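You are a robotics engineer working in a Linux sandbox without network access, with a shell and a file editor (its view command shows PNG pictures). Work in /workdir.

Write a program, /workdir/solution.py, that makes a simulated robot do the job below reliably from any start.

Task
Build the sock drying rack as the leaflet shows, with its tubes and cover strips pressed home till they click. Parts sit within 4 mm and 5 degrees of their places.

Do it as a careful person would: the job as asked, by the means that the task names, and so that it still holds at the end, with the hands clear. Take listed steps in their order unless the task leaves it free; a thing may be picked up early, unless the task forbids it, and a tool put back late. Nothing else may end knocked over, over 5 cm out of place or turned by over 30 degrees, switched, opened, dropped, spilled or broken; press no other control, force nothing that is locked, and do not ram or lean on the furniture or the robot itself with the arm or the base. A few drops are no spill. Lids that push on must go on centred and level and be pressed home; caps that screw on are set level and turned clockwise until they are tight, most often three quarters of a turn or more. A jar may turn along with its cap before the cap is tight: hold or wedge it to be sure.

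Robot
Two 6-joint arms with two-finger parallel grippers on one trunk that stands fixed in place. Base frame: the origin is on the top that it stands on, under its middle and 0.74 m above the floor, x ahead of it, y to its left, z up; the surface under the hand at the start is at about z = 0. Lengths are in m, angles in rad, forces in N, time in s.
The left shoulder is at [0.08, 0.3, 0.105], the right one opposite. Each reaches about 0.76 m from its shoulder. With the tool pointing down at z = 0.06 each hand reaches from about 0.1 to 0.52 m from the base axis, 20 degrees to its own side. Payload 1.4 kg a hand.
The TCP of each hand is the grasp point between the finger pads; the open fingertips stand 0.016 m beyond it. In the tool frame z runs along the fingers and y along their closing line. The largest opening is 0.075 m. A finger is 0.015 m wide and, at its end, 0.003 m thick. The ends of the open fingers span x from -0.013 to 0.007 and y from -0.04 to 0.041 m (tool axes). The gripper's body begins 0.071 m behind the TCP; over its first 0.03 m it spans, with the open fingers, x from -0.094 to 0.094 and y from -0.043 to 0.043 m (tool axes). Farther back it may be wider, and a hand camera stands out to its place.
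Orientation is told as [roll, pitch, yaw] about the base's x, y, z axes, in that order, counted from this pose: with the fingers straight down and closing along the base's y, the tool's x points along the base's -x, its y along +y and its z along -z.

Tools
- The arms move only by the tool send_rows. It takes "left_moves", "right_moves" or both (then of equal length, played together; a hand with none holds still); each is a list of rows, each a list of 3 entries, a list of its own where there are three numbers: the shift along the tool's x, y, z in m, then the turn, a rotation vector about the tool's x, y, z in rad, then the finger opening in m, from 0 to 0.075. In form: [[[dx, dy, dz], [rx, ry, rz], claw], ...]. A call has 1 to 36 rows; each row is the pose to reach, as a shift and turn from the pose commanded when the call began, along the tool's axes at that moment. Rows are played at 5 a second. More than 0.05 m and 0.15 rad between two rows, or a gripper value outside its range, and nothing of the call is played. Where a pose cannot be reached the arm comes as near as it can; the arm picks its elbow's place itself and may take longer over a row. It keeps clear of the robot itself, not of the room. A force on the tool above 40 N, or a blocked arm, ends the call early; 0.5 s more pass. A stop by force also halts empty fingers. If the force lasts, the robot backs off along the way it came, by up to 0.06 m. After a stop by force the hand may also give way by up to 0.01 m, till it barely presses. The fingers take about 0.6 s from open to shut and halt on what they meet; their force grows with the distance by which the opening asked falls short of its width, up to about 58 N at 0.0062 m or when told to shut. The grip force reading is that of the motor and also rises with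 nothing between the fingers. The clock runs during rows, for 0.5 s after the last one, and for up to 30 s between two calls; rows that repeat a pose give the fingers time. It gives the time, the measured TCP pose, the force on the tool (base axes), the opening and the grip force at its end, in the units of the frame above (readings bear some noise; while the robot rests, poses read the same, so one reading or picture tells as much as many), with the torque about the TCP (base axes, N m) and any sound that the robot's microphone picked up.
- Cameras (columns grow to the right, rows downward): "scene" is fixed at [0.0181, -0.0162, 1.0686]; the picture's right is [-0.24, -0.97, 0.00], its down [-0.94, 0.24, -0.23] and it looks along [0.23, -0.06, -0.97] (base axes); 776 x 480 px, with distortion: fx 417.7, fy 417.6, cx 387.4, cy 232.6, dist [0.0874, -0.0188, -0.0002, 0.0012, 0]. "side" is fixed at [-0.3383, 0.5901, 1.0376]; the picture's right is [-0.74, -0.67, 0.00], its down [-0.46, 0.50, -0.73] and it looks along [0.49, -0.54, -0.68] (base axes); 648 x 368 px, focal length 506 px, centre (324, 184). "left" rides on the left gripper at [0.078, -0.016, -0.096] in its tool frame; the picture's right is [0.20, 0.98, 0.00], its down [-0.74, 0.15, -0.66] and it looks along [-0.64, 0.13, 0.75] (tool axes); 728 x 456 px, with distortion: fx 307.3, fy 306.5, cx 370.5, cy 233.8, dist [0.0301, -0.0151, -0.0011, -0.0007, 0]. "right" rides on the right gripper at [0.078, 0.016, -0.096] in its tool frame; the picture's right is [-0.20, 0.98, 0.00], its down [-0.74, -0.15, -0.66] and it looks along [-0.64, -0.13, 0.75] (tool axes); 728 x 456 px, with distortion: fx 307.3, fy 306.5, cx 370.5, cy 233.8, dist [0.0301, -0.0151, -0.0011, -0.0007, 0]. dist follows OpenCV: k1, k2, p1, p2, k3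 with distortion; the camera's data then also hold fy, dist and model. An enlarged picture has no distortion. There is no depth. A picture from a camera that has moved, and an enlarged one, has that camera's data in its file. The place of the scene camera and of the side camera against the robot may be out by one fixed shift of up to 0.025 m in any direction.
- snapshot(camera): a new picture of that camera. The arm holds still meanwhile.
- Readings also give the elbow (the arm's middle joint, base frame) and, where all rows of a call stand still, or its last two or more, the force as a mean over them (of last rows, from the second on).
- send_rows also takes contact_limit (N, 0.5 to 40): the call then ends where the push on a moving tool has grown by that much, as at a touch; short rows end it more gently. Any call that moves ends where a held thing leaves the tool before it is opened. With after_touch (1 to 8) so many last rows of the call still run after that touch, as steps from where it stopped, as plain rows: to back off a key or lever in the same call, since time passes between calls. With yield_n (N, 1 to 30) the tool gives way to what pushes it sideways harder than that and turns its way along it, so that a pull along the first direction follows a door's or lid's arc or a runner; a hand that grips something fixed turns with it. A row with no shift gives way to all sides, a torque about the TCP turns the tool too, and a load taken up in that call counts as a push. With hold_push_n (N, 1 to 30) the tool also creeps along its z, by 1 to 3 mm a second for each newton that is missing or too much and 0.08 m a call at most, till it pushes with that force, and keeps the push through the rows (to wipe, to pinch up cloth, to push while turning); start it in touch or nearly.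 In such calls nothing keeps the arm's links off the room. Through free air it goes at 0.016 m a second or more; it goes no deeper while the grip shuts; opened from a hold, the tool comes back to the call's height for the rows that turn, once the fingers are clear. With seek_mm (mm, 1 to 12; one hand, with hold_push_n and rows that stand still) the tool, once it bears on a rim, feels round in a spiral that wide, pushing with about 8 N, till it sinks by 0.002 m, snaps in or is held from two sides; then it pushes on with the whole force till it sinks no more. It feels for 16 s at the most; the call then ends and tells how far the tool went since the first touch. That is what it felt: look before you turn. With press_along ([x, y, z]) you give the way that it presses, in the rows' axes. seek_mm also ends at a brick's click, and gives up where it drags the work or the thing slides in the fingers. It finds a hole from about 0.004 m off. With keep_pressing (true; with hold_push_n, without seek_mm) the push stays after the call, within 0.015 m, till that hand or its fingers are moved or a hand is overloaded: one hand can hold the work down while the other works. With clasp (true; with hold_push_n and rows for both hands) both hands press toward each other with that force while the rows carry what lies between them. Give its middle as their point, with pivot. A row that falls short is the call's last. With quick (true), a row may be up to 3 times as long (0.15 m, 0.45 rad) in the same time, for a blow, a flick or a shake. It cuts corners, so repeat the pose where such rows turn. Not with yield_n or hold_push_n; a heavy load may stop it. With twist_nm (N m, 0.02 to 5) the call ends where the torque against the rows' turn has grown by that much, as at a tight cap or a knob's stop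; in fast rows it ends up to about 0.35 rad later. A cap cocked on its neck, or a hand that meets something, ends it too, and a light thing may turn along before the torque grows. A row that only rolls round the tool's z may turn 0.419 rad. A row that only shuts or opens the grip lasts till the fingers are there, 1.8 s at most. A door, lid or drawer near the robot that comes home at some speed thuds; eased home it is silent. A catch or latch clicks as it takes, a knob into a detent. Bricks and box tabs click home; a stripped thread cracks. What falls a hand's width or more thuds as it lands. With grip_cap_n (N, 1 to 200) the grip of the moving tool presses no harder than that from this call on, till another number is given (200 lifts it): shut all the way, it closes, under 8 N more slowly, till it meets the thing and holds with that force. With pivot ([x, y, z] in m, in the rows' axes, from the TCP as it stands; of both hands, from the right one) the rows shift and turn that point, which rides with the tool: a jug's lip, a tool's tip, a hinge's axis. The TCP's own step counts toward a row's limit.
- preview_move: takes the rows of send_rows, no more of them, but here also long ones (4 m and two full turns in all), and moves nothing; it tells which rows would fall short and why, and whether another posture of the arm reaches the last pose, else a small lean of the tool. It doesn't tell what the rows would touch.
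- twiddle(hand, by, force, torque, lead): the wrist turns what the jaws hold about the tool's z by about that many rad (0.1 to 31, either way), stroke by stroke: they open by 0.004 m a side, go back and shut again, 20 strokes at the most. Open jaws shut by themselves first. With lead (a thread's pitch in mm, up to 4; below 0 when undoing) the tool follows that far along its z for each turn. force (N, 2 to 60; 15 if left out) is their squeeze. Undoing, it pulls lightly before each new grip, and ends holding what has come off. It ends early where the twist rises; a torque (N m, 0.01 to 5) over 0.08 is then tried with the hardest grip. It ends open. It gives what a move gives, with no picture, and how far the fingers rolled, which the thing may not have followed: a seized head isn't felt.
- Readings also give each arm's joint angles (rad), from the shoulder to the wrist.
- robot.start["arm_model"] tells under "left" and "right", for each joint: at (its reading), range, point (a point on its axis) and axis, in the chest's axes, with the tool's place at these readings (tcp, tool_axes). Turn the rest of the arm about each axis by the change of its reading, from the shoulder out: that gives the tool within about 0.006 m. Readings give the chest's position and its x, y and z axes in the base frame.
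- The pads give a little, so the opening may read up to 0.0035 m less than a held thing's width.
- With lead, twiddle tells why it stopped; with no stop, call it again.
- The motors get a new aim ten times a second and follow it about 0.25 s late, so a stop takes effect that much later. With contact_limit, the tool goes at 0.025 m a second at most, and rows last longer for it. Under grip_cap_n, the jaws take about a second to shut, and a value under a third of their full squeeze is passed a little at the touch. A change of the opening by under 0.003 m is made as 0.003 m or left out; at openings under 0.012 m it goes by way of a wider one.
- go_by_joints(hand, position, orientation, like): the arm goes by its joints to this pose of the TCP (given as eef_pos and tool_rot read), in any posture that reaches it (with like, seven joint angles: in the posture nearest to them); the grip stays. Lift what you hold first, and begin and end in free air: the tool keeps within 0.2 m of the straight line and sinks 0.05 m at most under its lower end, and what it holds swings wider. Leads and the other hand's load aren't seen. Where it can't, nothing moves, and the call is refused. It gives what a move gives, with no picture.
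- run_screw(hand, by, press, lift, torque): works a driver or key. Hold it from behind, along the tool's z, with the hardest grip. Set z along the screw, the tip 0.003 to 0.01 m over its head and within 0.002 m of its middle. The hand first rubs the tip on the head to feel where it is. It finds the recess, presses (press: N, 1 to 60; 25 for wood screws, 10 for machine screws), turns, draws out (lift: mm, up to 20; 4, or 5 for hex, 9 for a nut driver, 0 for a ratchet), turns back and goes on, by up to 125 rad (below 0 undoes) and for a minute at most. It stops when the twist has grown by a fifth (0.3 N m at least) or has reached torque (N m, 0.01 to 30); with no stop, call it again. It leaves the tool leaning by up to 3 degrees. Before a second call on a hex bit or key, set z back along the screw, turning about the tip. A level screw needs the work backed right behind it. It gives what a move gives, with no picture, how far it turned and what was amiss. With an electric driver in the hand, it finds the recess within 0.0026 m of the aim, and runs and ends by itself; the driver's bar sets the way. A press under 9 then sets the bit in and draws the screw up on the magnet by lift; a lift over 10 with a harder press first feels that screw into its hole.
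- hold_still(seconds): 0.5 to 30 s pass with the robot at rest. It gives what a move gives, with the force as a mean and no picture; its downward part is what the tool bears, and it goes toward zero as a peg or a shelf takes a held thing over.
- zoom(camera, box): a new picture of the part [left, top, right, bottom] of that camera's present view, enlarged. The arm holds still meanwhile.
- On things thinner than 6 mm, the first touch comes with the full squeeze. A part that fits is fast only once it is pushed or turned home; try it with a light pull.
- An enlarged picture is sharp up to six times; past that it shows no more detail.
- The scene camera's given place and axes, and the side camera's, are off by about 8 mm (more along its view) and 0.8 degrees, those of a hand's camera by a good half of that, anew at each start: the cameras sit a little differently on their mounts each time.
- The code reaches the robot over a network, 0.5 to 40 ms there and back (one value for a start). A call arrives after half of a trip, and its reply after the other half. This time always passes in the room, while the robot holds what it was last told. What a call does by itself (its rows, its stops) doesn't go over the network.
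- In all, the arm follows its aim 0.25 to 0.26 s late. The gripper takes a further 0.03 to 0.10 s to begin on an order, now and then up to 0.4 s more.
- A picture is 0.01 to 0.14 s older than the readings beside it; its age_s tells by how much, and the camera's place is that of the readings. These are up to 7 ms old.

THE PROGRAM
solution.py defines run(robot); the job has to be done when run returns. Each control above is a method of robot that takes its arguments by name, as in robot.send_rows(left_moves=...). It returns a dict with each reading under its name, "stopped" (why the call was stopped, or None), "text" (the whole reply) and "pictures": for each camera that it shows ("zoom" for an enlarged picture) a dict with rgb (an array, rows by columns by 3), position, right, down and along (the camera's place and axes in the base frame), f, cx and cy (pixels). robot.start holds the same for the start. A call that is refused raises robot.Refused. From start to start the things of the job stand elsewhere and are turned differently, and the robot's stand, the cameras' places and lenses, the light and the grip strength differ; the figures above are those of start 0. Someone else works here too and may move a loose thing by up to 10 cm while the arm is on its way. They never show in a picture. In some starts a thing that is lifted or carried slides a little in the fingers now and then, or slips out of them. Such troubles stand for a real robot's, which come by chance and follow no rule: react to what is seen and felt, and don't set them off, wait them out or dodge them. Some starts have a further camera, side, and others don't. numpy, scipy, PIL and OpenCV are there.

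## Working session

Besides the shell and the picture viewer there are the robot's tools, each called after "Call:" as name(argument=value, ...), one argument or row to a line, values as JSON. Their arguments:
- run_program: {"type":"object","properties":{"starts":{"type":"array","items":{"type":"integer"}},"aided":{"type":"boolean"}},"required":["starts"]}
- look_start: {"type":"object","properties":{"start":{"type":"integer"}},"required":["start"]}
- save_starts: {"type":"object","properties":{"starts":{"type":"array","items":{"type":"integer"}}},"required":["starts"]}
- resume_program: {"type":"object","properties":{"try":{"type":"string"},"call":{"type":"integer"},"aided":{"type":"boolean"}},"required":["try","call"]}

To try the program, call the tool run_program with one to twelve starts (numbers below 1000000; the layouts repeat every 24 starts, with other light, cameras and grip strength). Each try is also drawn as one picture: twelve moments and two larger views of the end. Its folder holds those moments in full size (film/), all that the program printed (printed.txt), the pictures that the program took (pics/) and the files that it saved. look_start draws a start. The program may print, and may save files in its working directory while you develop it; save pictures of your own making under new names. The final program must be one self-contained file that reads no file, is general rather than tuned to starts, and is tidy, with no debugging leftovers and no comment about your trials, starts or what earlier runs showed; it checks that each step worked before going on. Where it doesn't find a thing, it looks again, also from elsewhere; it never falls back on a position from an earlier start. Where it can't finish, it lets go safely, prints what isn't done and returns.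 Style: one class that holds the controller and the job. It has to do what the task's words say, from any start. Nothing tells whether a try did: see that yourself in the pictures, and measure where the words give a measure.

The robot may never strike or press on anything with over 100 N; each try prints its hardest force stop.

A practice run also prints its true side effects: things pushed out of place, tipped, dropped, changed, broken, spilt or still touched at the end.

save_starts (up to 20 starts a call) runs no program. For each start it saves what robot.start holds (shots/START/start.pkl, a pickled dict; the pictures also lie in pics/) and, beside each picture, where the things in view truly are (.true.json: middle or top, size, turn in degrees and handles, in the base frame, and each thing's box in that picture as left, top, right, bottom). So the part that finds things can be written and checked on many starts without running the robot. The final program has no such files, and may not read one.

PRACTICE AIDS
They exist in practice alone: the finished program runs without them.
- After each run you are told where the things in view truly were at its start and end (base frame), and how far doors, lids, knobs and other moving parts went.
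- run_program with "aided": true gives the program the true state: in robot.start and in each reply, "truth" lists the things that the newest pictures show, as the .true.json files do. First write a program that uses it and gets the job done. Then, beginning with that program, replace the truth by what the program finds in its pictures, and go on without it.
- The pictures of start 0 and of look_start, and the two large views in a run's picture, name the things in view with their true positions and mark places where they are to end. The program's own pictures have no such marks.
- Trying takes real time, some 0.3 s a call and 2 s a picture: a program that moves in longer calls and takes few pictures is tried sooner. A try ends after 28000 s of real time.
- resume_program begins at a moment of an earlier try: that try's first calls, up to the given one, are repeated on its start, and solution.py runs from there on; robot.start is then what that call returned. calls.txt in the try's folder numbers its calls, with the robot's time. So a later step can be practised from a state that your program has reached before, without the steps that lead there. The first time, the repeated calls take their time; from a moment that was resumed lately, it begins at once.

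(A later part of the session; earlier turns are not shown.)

```bash
cd /workdir && wc -l src/*.py && nproc
```

```text
   87 src/dev.py
   16 src/draw.py
  171 src/kin.py
  608 src/main.py
  283 src/plan.py
  284 src/shapes.py
  301 src/vision.py
 1750 total
2
```

```bash
cd /workdir && sed -n 1,420p src/main.py
```

```text
# ---------------------------------------------------------------- the job

BAR_PATTERNS = {"base": (GREY, 0.01, 0.28, 0.21), "rail": (TEAL, 0.03, 0.215, 0.022),
                "strip": (YELLOW, 0.008, 0.215, 0.02), "rest": (WHITE, 0.024, 0.262, 0.009, NOTCHES),
                "holder": (WOOD, 0.022, 0.23, 0.062), "rod": (WHITE, 0.01, 0.262, 0.009),
                "tube": (GREY, 0.008, 0.16, 0.014)}
LYING = {"rod": shifted(0.007 * UP), "tube": shifted((-TUBE_LENGTH / 2, 0, TUBE_R)) @ turned(1, np.pi / 2)}
PARKING_YAWS = (2.3, 1.1, 0.0)
SHAKE = FRICTION * (1, 1, -1, 1, 1, 1)
IN_HAND = spread((2, 0.4, 2), (0.8, 2, 0.8))
PRESS_SPOTS = {"tube": [(0, 0, TUBE_LENGTH)], "strip": [(x, 0, STRIP_TOP) for x in (0, -0.08, 0.08, 0)]}
SLIPS = motions(x=25, z=25, pitch=12)
NUDGES = motions(x=60, y=10, yaw=4.5)
DETOUR = 4  # the cost of laying a part down to take it anew
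SURVEYING = (-1.7, -0.7, 0.7, 0.7, -0.7, -1.9), (1.7, 1.0, 2.4, 1.45, 0.7, 1.9)  # ranges of postures
WATCHING = (-2.2, -0.8, 0.6, -0.3, -1.25, -1.95), (2.2, 1.2, 2.6, 1.48, 1.25, 1.95)
WIDEST_TURN = 2.0  # rad within one call, whose rotation vectors must stay well under half a turn


def play_of(thing, shift, turn):
    """How a resting thing may differ from where it is believed to be, given its looseness sideways."""
    if thing.kind == "tube":
        return spread((shift / 2, shift / 2, 0.3), (1, 1, 0.01))
    if thing.kind == "rod":
        return spread((2 * shift, shift, 0.3), (0.01, 0.1, turn))
    if thing.parent:
        return spread((shift, shift, 0.3), (0.3, 0.1, turn))
    return spread((shift, shift, 0.05), (0.02, 0.02, turn))


def misplacement(part, pose):
    """How far a part's mating ends are from where they would be in a pose."""
    ends = HANDLING[part.kind].ends
    return apply(where(part), ends) - apply(pose, ends)


class RackBuilder:
    """Looks at the kit, calibrates the arms on it and puts the parts in one after the other."""

    def __init__(self, robot):
        self.robot = robot
        self.troubles = RuntimeError, ValueError, robot.Refused
        self.rng = np.random.default_rng(0)
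        self.arms = [make_arm(hand, robot.start) for hand in ARM_FOOT]
        self.scene = make_thing("scene", camera_pose(robot.start["pictures"]["scene"]), play=spread((8, 8, 20), 0.8))
        for camera in [self.scene] + [arm.camera for arm in self.arms]:
            camera.table = table_colour(robot.start["pictures"][camera.kind])
            camera.view = make_view(robot.start["pictures"][camera.kind], camera)
        self.body, self.room = make_thing("body", np.eye(4)), make_thing("room", np.eye(4))
        self.kit = make_kit()
        self.base = self.kit[0]
        self.seats = make_seats(self.base)
        self.things = []  # all whose place is known
        self.part, self.seat = self.base, None  # the part in work, and where it is going

    # ------------------------------------------------------------ moving

    def hear(self, reply):
        for arm in self.arms:
            if arm.hand + "_eef_pos" in reply:
                read_arm(arm, reply)
        self.part.clicks += len(re.findall(r"heard.*(snap|click)", reply["text"]))
        return reply

    def play(self, arm, postures, opening=None):
        """Sends the arm through the postures, one a row where the steps are short enough."""
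        arm.opening = arm.opening if opening is None else opening
        if headroom(np.array(postures)).min() < -0.2:
            raise RuntimeError("a pose is out of reach")
        arm.watching = False
        postures = [arm.command, *np.clip(postures, Q_LOW, Q_HIGH)]
        path = np.array(sum(map(paced, postures, postures[1:]), []))
        while len(path):
            moves = twist(inv(link_frames(arm.command)[6]) @ link_frames(path[:36])[:, 6])
            moves = moves[np.maximum.accumulate(np.linalg.norm(moves[:, 3:], axis=1)) < WIDEST_TURN]
            rows = [[move[:3].tolist(), move[3:].tolist(), float(arm.opening)] for move in moves]
            reply = self.hear(self.robot.send_rows(**{arm.hand + "_moves": rows}))
            short = re.search(r"out of reach.*?row (\d+).*", reply["text"])
            if reply["stopped"] or short:
                arm.command = arm.q if reply["stopped"] else path[max(int(short[1]) - 2, 0)]
                arm.in_step = False
                self.get_in_step(arm)
                raise RuntimeError(reply["stopped"] or short[0])
            arm.command, path = path[len(rows) - 1], path[len(rows):]
        return reply

    def get_in_step(self, arm):
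        """Rows count from the commanded pose, which is uncertain after a stop; this sets it anew."""
        if not arm.in_step:
            T = shifted(ARM_FOOT[arm.hand]) @ link_frames(arm.q)[6]
            turn = Rotation.from_matrix((T @ TOOL_DOWN)[:3, :3]).as_euler("xyz")
            with contextlib.suppress(self.robot.Refused):
                reply = self.robot.go_by_joints(hand=arm.hand, position=T[:3, 3].tolist(), orientation=turn.tolist(),
                                                like=arm.readings)
                arm.command, arm.in_step = arm.q, True
                self.hear(reply)

    def settle(self, arm, q, tries=1, size=1.6):
        """Shakes the joints out of their friction, ever less, so that they come to rest at q."""
        for _ in range(tries):
            swings = [q + SHAKE * swing * (-1) ** i for i, swing in enumerate(np.linspace(size, 0.7, 8))]
            self.play(arm, paced(arm.command, q) + list(np.repeat(swings, 2, axis=0)) + [q])
            arm.command = q + 0.6 * (arm.q - q)
            miss = twist(inv(link_frames(q)[6]) @ link_frames(arm.q)[6])
            if np.linalg.norm(miss / spread(1.5, 0.6)) < 1:
                break

    def glide(self, arm, T, step=0.012, within=np.inf):
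        """Moves the tool straight to T, each joint's aim leading by its friction."""
        here = where(arm.tool)
        move = twist(inv(here) @ T)
        count = 2 + int(max(np.linalg.norm(move[:3]) / step, np.linalg.norm(move[3:]) / 0.06))
        path = easy_posture(arm, here @ untwist(np.outer(np.linspace(0, 1, count + 1)[1:], move)))
        lead = FRICTION * np.tanh(np.diff([arm.q, *path], axis=0) * count / 0.004)
        reply = self.play(arm, list(path + lead) + [path[-1] + lead[-1]])
        for _ in range(3):
            if np.linalg.norm((where(arm.tool) - T)[:3, 3]) > within:
                reply = self.play(arm, [arm.command + 0.8 * (path[-1] - arm.q)] * 2)
        return reply

    def other(self, arm):
        return self.arms[arm is self.arms[0]]

    def obstacles(self, arm, but=None):
        things = [thing for thing in self.things if thing not in (arm.load, but)]
        return obstacles_of([self.body, self.room] + things, self.other(arm))

    def space_for(self, arm):
        """A function that gives the arm's clearance in any postures, with what it holds now."""
        obstacles = self.obstacles(arm)
        load = arm.load and load_beads(arm.load.kind, self.grasp_of(arm))
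        gap = arm.gap if arm.load else arm.opening
        return lambda q: np.min([clearance(arm, q, gap, load, obstacles), guard_clearance(arm, q) - 0.01,
                                 (outreach(q) - 0.02) / 2], 0)

    def travel(self, arm, goal):
        """Goes to a posture by a way that keeps clear of everything."""
        self.get_in_step(arm)
        route = headroom(goal) > 0 and find_route(arm.q, goal, self.space_for(arm), self.rng)
        if not route:
            raise RuntimeError("there is no free way for the arm")
        route[0] = arm.command
        self.play(arm, sum((paced(a, b, 0.03 if arm.load else 0.04) for a, b in zip(route, route[1:])), []) + [goal] * 2)

    def park(self, arm, yaw=PARKING_YAWS[0]):
        """Swings the arm aside; with a part in the hand, it waits over the place where it took that."""
        goal = arm.lifted if arm.load else np.array([yaw * np.sign(ARM_FOOT[arm.hand][1]), -0.3, 1.2, 1.3, 0, 0])
        if span(arm.command, goal) > 0.01:
            self.travel(arm, goal)

    def park_both(self, yaw=PARKING_YAWS[0]):
        for arm in sorted(self.arms, key=lambda arm: not arm.watching):
            self.park(arm, yaw)

    def rise(self, arm, height):
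        """Takes the hand straight up toward a height, as far as it reaches."""
        poses = shifted(np.linspace(0, max(height - where(arm.tool)[2, 3], 0) * UP, 20)) @ where(arm.tool)
        reached = np.minimum.accumulate(headroom(easy_posture(arm, poses))) > -0.05
        self.glide(arm, poses[max(reached.sum() - 1, 0)], 0.015)

    # ------------------------------------------------------------ looking

    def snapshot(self, camera):
        camera.view = make_view(self.hear(self.robot.snapshot(camera=camera.kind))["pictures"][camera.kind], camera)
        return camera.view

    def close_up(self, camera, things, margin=0.015):
        """An enlarged view of some things."""
        size = camera.view.size
        pixels = np.clip(project(camera.view, extent(things, margin))[0], 0, size)
        half = np.clip((np.ptp(pixels, axis=0) / size).max(), 1 / 6, 1) * size / 2
        middle = np.clip((pixels.min(0) + pixels.max(0)) / 2, half, size - half)
        box = np.clip([middle - half, middle + half], 0, size).ravel().tolist()
        return make_view(self.hear(self.robot.zoom(camera=camera.kind, box=box))["pictures"]["zoom"], camera)

    def occluders(self):
        return self.things + [thing for arm in self.arms for thing in [*arm.links.values(), *arm.fingers]]

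    def of_kind(self, *kinds):
        return [thing for thing in self.things if thing.kind in kinds]

    def group_of(self, carrier):
        """A thing with all that it carries."""
        return [thing for thing in self.kit if carrier in lineage(thing)]

    def lose(self, thing):
        """Forgets where a thing is."""
        group = self.group_of(thing)
        self.things = [other for other in self.things if other not in group]
        put(thing, where(thing), None, None)
        thing.seat, thing.clicks = None, 0

    def locate(self, thing):
        """Looks for a thing from above, and returns the close-up that shows it."""
        group, first = self.group_of(thing), not self.things
        for score, x, y, heading in match_bars(self.scene.view, *BAR_PATTERNS[thing.kind]):
            rivals = self.of_kind(thing.kind, "rest" if thing.kind == "holder" else None)
            if score < 0.25 or any(covers(other, (x, y, 0)) for other in rivals):
                continue
            thing.local = shifted((x, y, 0)) @ turned(2, heading) @ LYING.get(thing.kind, np.eye(4))
            for part in group:
                part.play = play_of(part, 3, 1.5) if part is thing else play_of(part, 0.5, 0.3)
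            view, free = self.close_up(self.scene, group, 0.03), group + [self.scene] * first
            unfitted = [part.local for part in free]
            if thing.kind in ("rail", "strip", "holder"):
                align([view], group, thing, motions(x=35, y=12, yaw=18 if thing.kind == "holder" else 5), group)
            fit = fit_edges([view], group, free, self.occluders() + group, 12)
            share, count = support(fit)
            if share > 0.65 and count > 40 and (first or np.diag(covariance_of(fit, thing))[:2].max() < 1e-6):
                self.things += group
                return view
            for part, local in zip(free, unfitted):
                part.local = local
        return None

    def missing(self):
        return [thing for thing in self.kit if thing.parent is None and thing not in self.things]

    def survey(self):
        """Finds all things whose place is unknown; the first time, this also corrects the scene camera's pose."""
        for yaw in PARKING_YAWS:
            if not self.missing():
                break
            self.park_both(yaw)
            self.snapshot(self.scene)
            views = [view for view in map(self.locate, self.missing()) if view]
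            if self.of_kind("base") and not self.of_kind("leaflet"):
                fit_edges(views, self.things, self.things + [self.scene], self.occluders(), 12)
                self.things.append(make_thing("leaflet", leaflet_pose(self.scene.view, where(self.base)[:3, 3])))

    def inspect(self):
        """Checks from above that all things are where they are believed to be, and finds those that are not."""
        self.park_both()
        self.base.play = play_of(self.base, 0.01, 0.01)
        glance = fit_edges([self.snapshot(self.scene)], self.things, [self.base], self.occluders(), 2)
        for carrier in [thing for thing in self.kit if thing.parent is None and thing in self.things]:
            group = self.group_of(carrier)
            if carrier is self.base or any(self.gone(glance, [thing]) for thing in group):
                free = [thing for thing in group if not self.is_fixed(thing)]
                for thing in free:
                    thing.play = play_of(thing, 2, 1) if thing is carrier else play_of(thing, 1, 0.5)
                fit = fit_edges([self.close_up(self.scene, group)], group, free, self.occluders())
                for thing in [carrier] if self.gone(fit, group) else [t for t in free if t.parent and self.gone(fit, [t])]:
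                    self.lose(thing)
        self.survey()
        for part in self.kit:
            if part.seat and not self.is_fixed(part) and np.abs(misplacement(part, where(part.seat))).max() > 0.003:
                part.seat = None
                part.failures += 1

    def is_fixed(self, part):
        """Whether a part has clicked in or bears others."""
        later = list(itertools.dropwhile(part.kind.__ne__, self.seats))[1:]
        return bool(part.seat) and (part.clicks > 0 or any(other.seat for other in self.of_kind(*later)))

    def gone(self, fit, things):
        """Whether the things should show in a fit's pictures but do so in none."""
        shares = [share for share, count in (support(fit, things, view.camera) for view in fit.views) if count > 20]
        return bool(shares) and max(shares) < 0.5

    def look(self, arm, loose=(), subject=None):
        """Fits the tool, its load and the loose things to the hand's picture, and to close-ups of some things
        from above and from the other hand if that is watching."""
        arms = [arm] + [other for other in self.arms if other.watching]
        views = [self.snapshot(arm.camera)]
        if subject:
            views += [self.close_up(camera, subject) for camera in [self.scene] + [other.camera for other in arms[1:]]]
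        for looking in arms:
            known = min(len(looking.sightings), 5)
            looking.tool.play = spread((12, 7, 5, 4, 3, 2)[known], (3.5, 2, 1.2, 0.9, 0.7, 0.5)[known])
        marks = self.things if len(arm.sightings) > 2 or subject else self.of_kind("base", "rail", "strip")
        free, occluders = [looking.tool for looking in arms] + list(loose), self.occluders()
        if arm.load:
            arm.grip.local, arm.grip.play = np.eye(4), IN_HAND
            free.append(arm.grip)
        for thing in loose:
            if thing.kind in ("rail", "strip") and not thing.seat:
                align(views, [thing], thing, NUDGES, occluders)
        fit = fit_edges(views, marks, free, occluders, 9 if len(arm.sightings) > 3 else 14)
        for looking in arms:
            self.learn(looking, fit)
        return fit

    def learn(self, arm, fit):
        """Improves the arm's calibration by where a fit has shown its tool to be."""
        share, count = support(fit, [thing for thing in self.things if thing is not arm.load], arm.camera)
        covariance = covariance_of(fit, arm.tool)
        if share > 0.65 and count > 40 and np.all(np.diag(covariance) < (0.4 * arm.tool.play) ** 2):
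            arm.sightings.append((arm.q, where(arm.tool), covariance))
            arm.errors = fit_arm_errors(arm.hand, arm.sightings)
        reckoned = true_frames(arm.hand, arm.errors, arm.q)[6]
        arm.bias = inv(reckoned) @ where(arm.tool) if share > 0.5 else np.eye(4)
        arm.tool.local = reckoned @ arm.bias

    def viewpoints(self, arm, ranges, points, least, distance):
        """Free postures in which the hand's camera sees at least so many of the points within that distance."""
        q = self.rng.uniform(*ranges, (20000, 6))
        eyes = true_frames(arm.hand, arm.errors, q)[:, 6] @ arm.camera.local
        x, y, z = np.moveaxis((points - eyes[:, None, :3, 3]) @ eyes[:, :3, :3], -1, 0)
        seen = (np.abs(x) < z) & (y > -0.62 * z) & (y < 0.5 * np.abs(x) - 0.15 * z) & (x * x + y * y + z * z < distance ** 2)
        q = np.vstack([q[(seen.sum(1) >= least) & (eyes[:, 2, 3] > 0.15)][:800], arm.q])
        apart = distance_to(self.obstacles(arm), *arm_beads(arm, q, arm.opening))
        return q[:-1][((apart > 0.06) & (self.space_for(arm)(q) > 0.02))[:-1]]

    def post_watcher(self, arm, seat):
        """Brings the other hand to where its camera sees the held part and its seat from the side."""
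        watcher, beads = self.other(arm), HANDLING[arm.load.kind].beads[:, :3]
        points = np.vstack([apply(where(thing), beads) for thing in (arm.load, seat)])
        points = points[points[:, 2] < points[:, 2].min() + 0.13]
        q = self.viewpoints(watcher, WATCHING, points, len(points), 0.8)
        eyes = (true_frames(watcher.hand, watcher.errors, q)[:, 6] @ watcher.camera.local)[:, :3, 3]
        sight = eyes - points.mean(0)
        merit = (0.1 + np.abs(unit(sight) @ where(arm.tool)[:3, 1])) / (0.4 + np.linalg.norm(sight, axis=1))
        best = np.argsort(-merit)[:50]
        screens = [thing for thing in self.things if thing is not arm.load] + [*arm.links.values(), *arm.fingers]
        shown = [np.mean(cast(screens, eye, points)[0] > np.linalg.norm(points - eye, axis=1) - 0.02) for eye in eyes[best]]
        if len(best):
            self.travel(watcher, q[best[np.argmax(merit[best] * np.square(shown))]])
            watcher.watching = True

    def calibrate(self, arm):
        """Learns where the camera sits on the hand, then the arm's errors from views of the kit."""
        fit_edges([arm.camera.view], arm.fingers, [arm.camera], arm.fingers, 12)
        marks = [apply(where(self.base), (x, y, SOCKET_TOP)) for x, y in SOCKETS]
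        marks += [apply(where(bar), (x, 0, 0.02)) for bar in self.of_kind("rail", "strip") for x in (-0.07, 0.07)]
        for least, distance in ((5, 0.5), (4, 0.55), (3, 0.6), (3, 0.7)):
            choices = self.viewpoints(arm, SURVEYING, np.array(marks), least, distance)
            if len(choices) > 25:
                break
        for _ in range(min(10, len(choices))):
            novelty = np.min([span(choices, q) for q, _, _ in arm.sightings] or [-span(choices, choices.mean(0))], 0)
            self.travel(arm, choices[novelty.argmax()])
            choices = np.delete(choices, novelty.argmax(), 0)
            self.look(arm)
            if len(arm.sightings) == 5:
                break
        self.park(arm)

    # ------------------------------------------------------------ choosing

    def visits(self, arm, part, pose, grasps, seating=False):
        """Costs and turns of the best visits by each grasp; after a failure, chance has a say in the choice."""
        costs, turns = best_visits(arm, part.kind, pose, grasps, self.obstacles(arm, part), seating)
        return costs + self.rng.uniform(0, 2 * part.failures, len(costs)), turns

    def efforts(self, part, place):
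        """What it costs each arm, by each grasp, to take a part where it is or to put it into a seat."""
        grasps = HANDLING[part.kind].grasps
        return np.array([self.visits(arm, part, where(place), grasps, place is not part)[0] for arm in self.arms])

    def best_turn(self, arm, part, pose, grasp, seating=False):
        cost, turn = self.visits(arm, part, pose, grasp[None], seating)
        if np.isinf(cost[0]):
            raise RuntimeError("the place is out of reach")
        return turn[0]

    def free_seats(self, kind):
        return [seat for seat in self.seats[kind] if not any(part.seat is seat for part in self.kit)]

    def bare_spots(self, part):
        """Some places on the bare table where a part can be laid down."""
        poses = shifted(self.rng.uniform((0.12, -0.6, 0), (0.48, 0.6, 0), (800, 3)))
        poses = poses @ turned(2, self.rng.uniform(0, np.pi, len(poses))) @ LYING.get(part.kind, np.eye(4))
        beads = load_beads(part.kind, inv(poses))
        obstacles = obstacles_of([self.body] + [thing for thing in self.things if thing is not part])
        free = distance_to(obstacles, beads[..., :3], beads[..., 3]) > 0.03
        return [make_thing("seat", pose) for pose in poses[free & is_bare(self.scene.view, beads).all(1)][:12]]

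    def choose(self, kind):
        """The next part of a kind to move: with which arm, by which grasp, and where to.
        If no grasp suits both its place and its seat, it is first laid down somewhere handier."""
        how, seats = HANDLING[kind], self.free_seats(kind)
        parts = [part for part in self.of_kind(kind) if not part.seat]
        if not parts:
            raise RuntimeError(f"a {kind} is nowhere to be seen")
        take = np.array([self.efforts(part, part) for part in parts]) + how.awkward
        give = np.array([self.efforts(parts[0], seat) for seat in seats])
        direct = np.minimum((take[:, None] + give).min((2, 3)), 1e3)
        i, j = min(zip(*linear_sum_assignment(direct)), key=lambda pair: direct[pair])
        options = [(take[i] + give[j], seats[j])]
        for spot in self.bare_spots(parts[i]) if direct[i, j] > 2 * DETOUR and kind in ("rail", "strip") else ():
            via = self.efforts(parts[i], spot)
            options.append((take[i] + via + (via + give[j] + how.awkward).min() + DETOUR, spot))
        costs, seat = min(options, key=lambda option: option[0].min())
        side, grasp = np.unravel_index(costs.argmin(), costs.shape)
        return self.arms[side], parts[i], how.grasps[grasp], seat

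    def destination(self, arm):
        """Where a part goes that is still held after a mishap: the oftener it failed, the sooner back down."""
        part = arm.load
        seats, spares = self.free_seats(part.kind), [part.origin]
        spares += self.bare_spots(part) if part.kind in ("rail", "strip") else []
        costs = [self.visits(arm, part, where(seat), self.grasp_of(arm)[None], True)[0][0]
                 + (seat in spares) * 20 * (1.7 - arm.failures) for seat in seats + spares]
        return (seats + spares)[np.argmin(costs)]

    # ------------------------------------------------------------ handling parts

    def grasp_of(self, arm):
        return inv(where(arm.load)) @ where(arm.tool)

    def grips(self, arm, part):
        return -0.004 < arm.gap - HANDLING[part.kind].width < 0.003

    def pick(self, arm, part, grasp):
        turn = self.best_turn(arm, part, where(part), grasp)
        arm.opening = HANDLING[part.kind].opening
        ready = easy_posture(arm, stations(part.kind, where(part) @ turn @ grasp)[0])
        self.travel(arm, ready)
        self.settle(arm, ready)
        part.play, expected = play_of(part, 2, 1), where(part)
        if self.gone(self.look(arm, [part], [part]), [part]) or np.abs(misplacement(part, expected)).max() > 0.01:
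            raise RuntimeError(f"the {part.kind} is no longer where it was")
        self.glide(arm, where(part) @ turn @ grasp, within=0.002)
        miss = twist(inv(where(part) @ turn @ grasp) @ where(arm.tool))
        self.play(arm, [arm.q] * 3, 0)
        if not self.grips(arm, part):
            raise RuntimeError(f"the fingers missed the {part.kind}")
```

```bash
cd /workdir && sed -n 420,610p src/main.py; cat src/dev.py
```

```text
            raise RuntimeError(f"the fingers missed the {part.kind}")
        part.origin = make_thing("seat", part.local, part.parent)
        arm.load, arm.failures, arm.grip.local = part, 0, np.eye(4)
        put(part, where(arm.tool) @ inv(grasp @ untwist(miss * (1, 0, 1, 0, 1, 0))), arm.grip, None)
        above = stations(part.kind, where(arm.tool))[3]
        arm.lifted = easy_posture(arm, above)
        self.glide(arm, above)

    def look_at_work(self, arm, seat):
        """Looks at the part in work together with its seat and what bears that."""
        bearers = lineage(seat)[1:]
        around = self.group_of(bearers[-1]) if bearers else []
        for thing in bearers:
            thing.play = play_of(thing, 0.3, 0.2) if thing.parent else play_of(thing, 1.5, 0.7)
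        loose = bearers + [self.part] * (arm.load is None and not self.part.clicks)
        fit = self.look(arm, loose, around + [self.part])
        if self.gone(fit, around) or self.gone(fit, [self.part]):
            raise RuntimeError(f"the {self.part.kind} or its seat is not where it should be")

    def line_up(self, arm, seat, turn):
        """Brings the held part to hover exactly over its seat."""
        part = arm.load
        self.look_at_work(arm, seat)
        for attempt in range(6):
            hover = shifted((HANDLING[part.kind].depth + HOVER) * UP) @ where(seat) @ turn
            self.settle(arm, posture(arm, hover @ self.grasp_of(arm)))
            self.look_at_work(arm, seat)
            off = np.linalg.norm(misplacement(part, where(seat) @ turn)[:, :2], axis=1).max()
            if off < (0.0008 if part.kind == "strip" else 0.0012) + 0.0001 * attempt or not seat.parent:
                break

    def press(self, arm, T, point, force):
        q = posture(arm, T)
        slant = SLANTS[press_costs(arm, q[None]).argmin()]
        aim = np.clip(q + press_offset(arm, q, point, force, slant), Q_LOW, Q_HIGH)
        return self.play(arm, paced(arm.command, aim, 0.008) + [aim] * 2)

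    def press_home(self, arm, part, T, point):
        """Presses ever harder till the part clicks, then eases off."""
        for force in PRESSES:
            if not part.clicks and (arm.load is None or self.grips(arm, part)):
                with contextlib.suppress(RuntimeError):
                    self.press(arm, T, point, force)
        self.play(arm, paced(arm.command, posture(arm, T), 0.015))

    def insert(self, arm, seat, turn):
        """Lowers the lined-up part, with a wiggle if it catches on a rim, and tells whether it went in."""
        part, depth = arm.load, HANDLING[arm.load.kind].depth
        T = where(seat) @ turn @ self.grasp_of(arm)
        rest = max(depth - 0.01, 0)
        entered = shifted(rest * UP) @ T

        def height():
            return misplacement(part, where(seat) @ turn)[:, 2].max()

        self.glide(arm, entered, 0.006)
        if height() > rest + 0.004:
            self.settle(arm, posture(arm, entered), size=1.3)
            self.press(arm, entered, entered[:3, 3], 6)
            if height() > rest + 0.006:
                return False
        self.glide(arm, T, 0.006)
        self.press(arm, T, T[:3, 3], 6)
        if not part.clicks:
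            self.look_at_work(arm, seat)
        return part.clicks or (height() < 0.003 + 0.15 * depth
                               and np.abs(misplacement(part, where(seat) @ turn)[:, :2]).max() < 0.005)

    def release(self, arm, seat):
        """Lets go of the held part in a seat and takes the hand away."""
        part = arm.load
        self.play(arm, paced(arm.command, arm.q, 0.015))
        self.play(arm, [arm.q] * 2, HANDLING[part.kind].opening)
        put(part, where(seat), seat.parent and lineage(seat)[-1], play_of(part, 2, 1) + spread((0, 0, 2), (0, 1, 0)))
        arm.load, part.seat = None, seat if seat in self.seats[part.kind] else None
        self.glide(arm, stations(part.kind, where(arm.tool))[0])

    def place(self, arm, seat):
        part = arm.load
        turn = self.best_turn(arm, part, where(seat), self.grasp_of(arm), True)
        self.travel(arm, easy_posture(arm, stations(part.kind, where(seat) @ turn @ self.grasp_of(arm))[3]))
        self.post_watcher(arm, seat)
        for _ in range(3):
            self.line_up(arm, seat, turn)
            if self.insert(arm, seat, turn):
                break
            self.glide(arm, shifted((HANDLING[part.kind].depth + 0.01) * UP) @ where(arm.tool))
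        else:
            raise RuntimeError(f"the {part.kind} does not go in")
        if seat in self.seats["tube"]:
            self.press_home(arm, part, where(seat) @ turn @ self.grasp_of(arm), where(seat)[:3, 3])
        self.release(arm, seat)
        if not part.clicks:
            self.look_at_work(arm, seat)
        if seat in self.seats["rail"]:
            cover = self.seats["strip"][self.seats["rail"].index(seat)]
            put(cover, where(part) @ shifted(RAIL_TOP * UP), part, None)

    def press_with_fingertips(self, part):
        """Presses on a seated part, at one spot after the other, till it clicks."""
        how = HANDLING["spot"]
        for spot in PRESS_SPOTS[part.kind]:
            point = apply(where(part), spot)
            visits = [best_visits(arm, "spot", shifted(point), how.grasps, self.obstacles(arm, part), True)
                      for arm in self.arms]
            costs = np.array([cost + how.awkward for cost, _ in visits])
            if part.clicks or np.isinf(costs.min()):
                continue
            costs += self.rng.uniform(0, part.failures, costs.shape)
            side, grasp = np.unravel_index(costs.argmin(), costs.shape)
            arm, touch = self.arms[side], visits[side][1][grasp] @ how.grasps[grasp]
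            self.park(self.other(arm))
            arm.opening = 0
            self.travel(arm, easy_posture(arm, stations("spot", shifted(point) @ touch)[3]))
            self.look_at_work(arm, part.seat)
            point = apply(where(part), spot)
            _, T, hover, above = stations("spot", shifted(point) @ touch)
            self.settle(arm, posture(arm, hover), 3)
            self.glide(arm, T, 0.006)
            self.press_home(arm, part, T, point)
            self.glide(arm, above)
        if not part.clicks:
            raise RuntimeError(f"the {part.kind} does not click")

    # ------------------------------------------------------------ the whole job

    def recover(self, arm):
        """After a mishap: finds out whether the hand still holds its part, and takes it out of the work."""
        part = arm.load
        arm.failures += 1
        if part and part.clicks:
            self.release(arm, self.seat)
        elif part:
            self.play(arm, [arm.q] * 2)
            if not self.grips(arm, part):
                arm.load = None
                self.lose(part)
        if self.space_for(arm)(arm.q[None])[0] < 0.03:
            self.play(arm, [arm.q] * 2, None if arm.load else min(arm.gap + 0.015, max(arm.opening, 0.042)))
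            self.rise(arm, where(arm.tool)[2, 3] + 0.05)

    def unfinished(self):
        """The parts that are not home yet, in the leaflet's order."""
        return [part for kind in self.seats for part in self.kit
                if part.kind == kind and not (part.seat and (part.clicks or kind not in PRESS_SPOTS))]

    def advance(self):
        """Takes the next step."""
        kind = self.unfinished()[0].kind
        waiting = [part for part in self.unfinished() if part.kind == kind and part.seat]
        loaded = [arm for arm in self.arms if arm.load]
        if loaded:
            self.seat = self.destination(loaded[0])
            self.place(loaded[0], self.seat)
        elif waiting:
            self.part = waiting[0]
            self.press_with_fingertips(self.part)
        else:
            arm, self.part, grasp, self.seat = self.choose(kind)
            self.pick(arm, self.part, grasp)
            self.place(arm, self.seat)

    def assemble(self):
        while self.part.failures < 5:
            try:
                self.inspect()
                if not self.unfinished():
                    break
                self.advance()
            except self.troubles as trouble:
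                print(trouble)
                self.part.failures += 1
                for arm in self.arms:
                    with contextlib.suppress(*self.troubles):
                        self.recover(arm)

    def build(self):
        for arm in self.arms:
            self.rise(arm, 0.3)
        self.survey()
        for arm in self.arms:
            self.calibrate(arm)
        self.body.local = shifted(np.mean([arm.errors[12:15] for arm in self.arms], 0))
        self.assemble()
        print("not done:", [part.kind for part in self.unfinished()])


def run(robot):
    RackBuilder(robot).build()

# ======== dev only
import sys,pickle,time,traceback,os
np.set_printoptions(precision=1,suppress=True,linewidth=170)
DEV=SimpleNamespace(times={},truth=[],n=0,b=None,t=0,calls=0,t0=time.time(),out=open('log.txt','w',buffering=1))
def say(*a): print(f'[{DEV.calls} {DEV.t:.0f}s]',*a,file=DEV.out)
NAMES={'rack base':('base',.017),'notched rail':('rail',.0235),'cover strip':('strip',.005),'drying rod':('rod',0),'upright tube':('tube',.08),'tube holder':('holder',.016)}
def mid(t): return apply(where(t),[0,0,dict(NAMES.values()).get(t.kind,0)])
def versus(t):
    c=[x for x in DEV.truth if NAMES.get(x['name'],'?')[0]==t.kind]
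    if not c: return f'{t.kind}@{mid(t)*1000}'
    x=min(c,key=lambda x:np.linalg.norm(x['centre']-mid(t)))
    return f"{t.kind} true {np.array(x['centre'])*1000} tilt {x['tilt']} est-true {(mid(t)-x['centre'])*1000}"
class Spy:
    def __init__(s,r): s.r=r;s.start=r.start;s.Refused=r.Refused
    def __getattr__(s,n):
        def f(**k):
            t=time.time();r=getattr(s.r,n)(**k);e=DEV.times.setdefault(n+k.get('camera',''),[0,0]);e[0]+=1;e[1]+=time.time()-t;DEV.calls+=1;DEV.t=r.get('time',DEV.t)
            if r.get('truth') and r.get('pictures'):
                DEV.truth=r['truth']+([x for x in DEV.truth if all(x['name']!=y['name'] or np.abs(np.subtract(x['centre'],y['centre'])).max()>.003 for y in r['truth'])] if n=='zoom' else [])
            if r.get('pictures'): os.makedirs('rp',exist_ok=True);pickle.dump((n,k,[{a:b for a,b in p.items() if a!='rgb'} for p in r['pictures'].values()][0],r.get('truth')),open(f'rp/{DEV.calls}.pkl','wb'))
            extra=[l for l in r['text'].split('\n') if not l.startswith(('time','left_','right_','chest','taken','left joints allow','right joints allow','stops so far'))]
            if r.get('stopped'): say('STOPPED',r['stopped'])
            if extra and n not in('zoom',): say('TEXT',n,extra)
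            return r
        return f
_fit=fit_edges
def fit_edges(views,things,free,occ,rounds=9):
    before=[t.local for t in free];F=_fit(views,things,free,occ,rounds);DEV.n+=1
    os.makedirs('fits',exist_ok=True);tile([draw(F,v) for v in views],min(2,len(views)),f'fits/{DEV.n:03d}.jpg')
    sup={}
    for g in F.groups: sup.setdefault((g.view.camera,),None) if 0 else None
    kinds=sorted({t.kind for t in things})
    say(f'  fit {DEV.n}',' | '.join(c.kind+': '+' '.join('%s %.2f/%d'%(k,*s) for k in kinds for s in[support(F,[t for t in things if t.kind==k],c)] if s[1]) for c in {id(v.camera):v.camera for v in views}.values()))
    if len(free)<5: say('     ',*[f'{t.kind} {twist(inv(b)@t.local)*1000}' for t,b in zip(free,before)])
    return F
def wrap(name,after=None,before=None):
    f=getattr(RackBuilder,name)
    def g(self,*a,**k):
        if before: before(self,*a,**k)
        r=f(self,*a,**k)
        if after: after(self,r,*a,**k)
        return r
    setattr(RackBuilder,name,g)
def dpose(A,B): return np.r_[B[:3,3]-A[:3,3],twist(B@inv(A))[3:]]*1000
wrap('survey',lambda s,r:[say(versus(t)) for DEV.truth in[s.robot.start.get('truth',[])] for t in s.things] if not s.arms[0].sightings else 0)
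wrap('calibrate',lambda s,r,a:say('errors',a.hand,len(a.sightings),a.errors*1000))
wrap('settle',lambda s,r,a,q,*k,**kw:say('settle',dpose(link_frames(q)[6],link_frames(a.q)[6])))
wrap('glide',lambda s,r,a,T,*k,**kw:say('glide',dpose(T,where(a.tool)),'F',r[a.hand+'_ft_force'],'gap',a.gap))
wrap('press',lambda s,r,a,T,p,f:say('press',f,dpose(T,where(a.tool)),'F',r.get(a.hand+'_mean force')))
wrap('look',lambda s,r,a,loose=(),*k,**kw:[say('   ',versus(t)) for t in [*loose,a.load] if t and t.shape])
_mis=misplacement
def misplacement(p,T):
    r=_mis(p,T);f=sys._getframe(1).f_code.co_name
    if f!='inspect' or abs(r).max()>.0015: say('misplaced',f,p.kind,r.ravel()*1000)
    return r
_align=align
def align(v,t,m,c,o):
    b=m.local;_align(v,t,m,c,o);d=twist(inv(b)@m.local)*1000
    if abs(d).max()>1: say('  ALIGN',m.kind,d)
wrap('insert',lambda s,r,*a:say('inserted' if r else '!! MISS'))
wrap('post_watcher',lambda s,r,a,t:say('watcher',s.other(a).watching,where(s.other(a).camera)[:3,3]*1000,s.other(a).q))
wrap('pick',before=lambda s,a,p,g:say('==== PICK',a.hand,p.kind,mid(p)*1000,'grasp',g[:3,3]*1000,np.degrees(np.arctan2(g[0,2],-g[2,2])).round()))
wrap('place',lambda s,r,a,t:say('==== PLACED' if s.part.seat else '==== LAID',s.part.kind,apply(inv(where(t)),mid(s.part))*1000),lambda s,a,t:say('==== PLACE',s.part.kind,t.local[:3,3]*1000,where(t)[:3,3]*1000))
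wrap('best_turn',lambda s,r,a,p,T,g,*k:say('turn',np.degrees(Rotation.from_matrix(r[:3,:3]).as_euler('xyz')),'q',(posture(a,T@r@g)*100).round(),'guard',guard_clearance(a,posture(a,T@r@g)[None])*1000))
wrap('lose',before=lambda s,t:say('!! LOSE',t.kind,mid(t)*1000))
wrap('locate',lambda s,r,t:say('locate',t.kind,bool(r),versus(t)))
def keep(s,r):
    for t in s.of_kind(s.part.kind): t.seat and say('   ',versus(t))
    dump(s,f'st/{DEV.calls}.pkl')
wrap('inspect',keep)
wrap('recover',before=lambda s,a:a is s.arms[0] and say('!! TROUBLE',traceback.format_exc().strip().split('\n')[-1],'IN',[f.name for f in traceback.extract_tb(sys.exc_info()[2]) if f.name!='g']))
wrap('press_with_fingertips',before=lambda s,t:say('==== PRESS'))
def dump(s,name,extra=None):
    cams=[s.scene]+[a.camera for a in s.arms];rgb=[c.view.rgb for c in cams]
    for c in cams: c.view.rgb=None
    os.makedirs(name.split('/')[0],exist_ok=True);pickle.dump({**{k:v for k,v in vars(s).items() if k not in('robot','troubles')},'extra':extra},open(name,'wb'))
    for c,x in zip(cams,rgb): c.view.rgb=x
wrap('look',before=lambda s,a,loose=(),subject=None:dump(s,f'lk/{DEV.calls}.pkl',(a,loose,subject)))
_run=run;RESUME=None
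def run(robot):
    try:
        if RESUME:
            b=RackBuilder.__new__(RackBuilder);vars(b).update(pickle.loads(RESUME));b.robot=Spy(robot);b.troubles=RuntimeError,ValueError,robot.Refused;b.assemble()
        else: _run(Spy(robot))
    except Exception: say(traceback.format_exc());print(traceback.format_exc()[-600:])
    print('real',round(time.time()-DEV.t0),'cpu',round(time.process_time()),{k:(a,round(b)) for k,(a,b) in DEV.times.items()})
```

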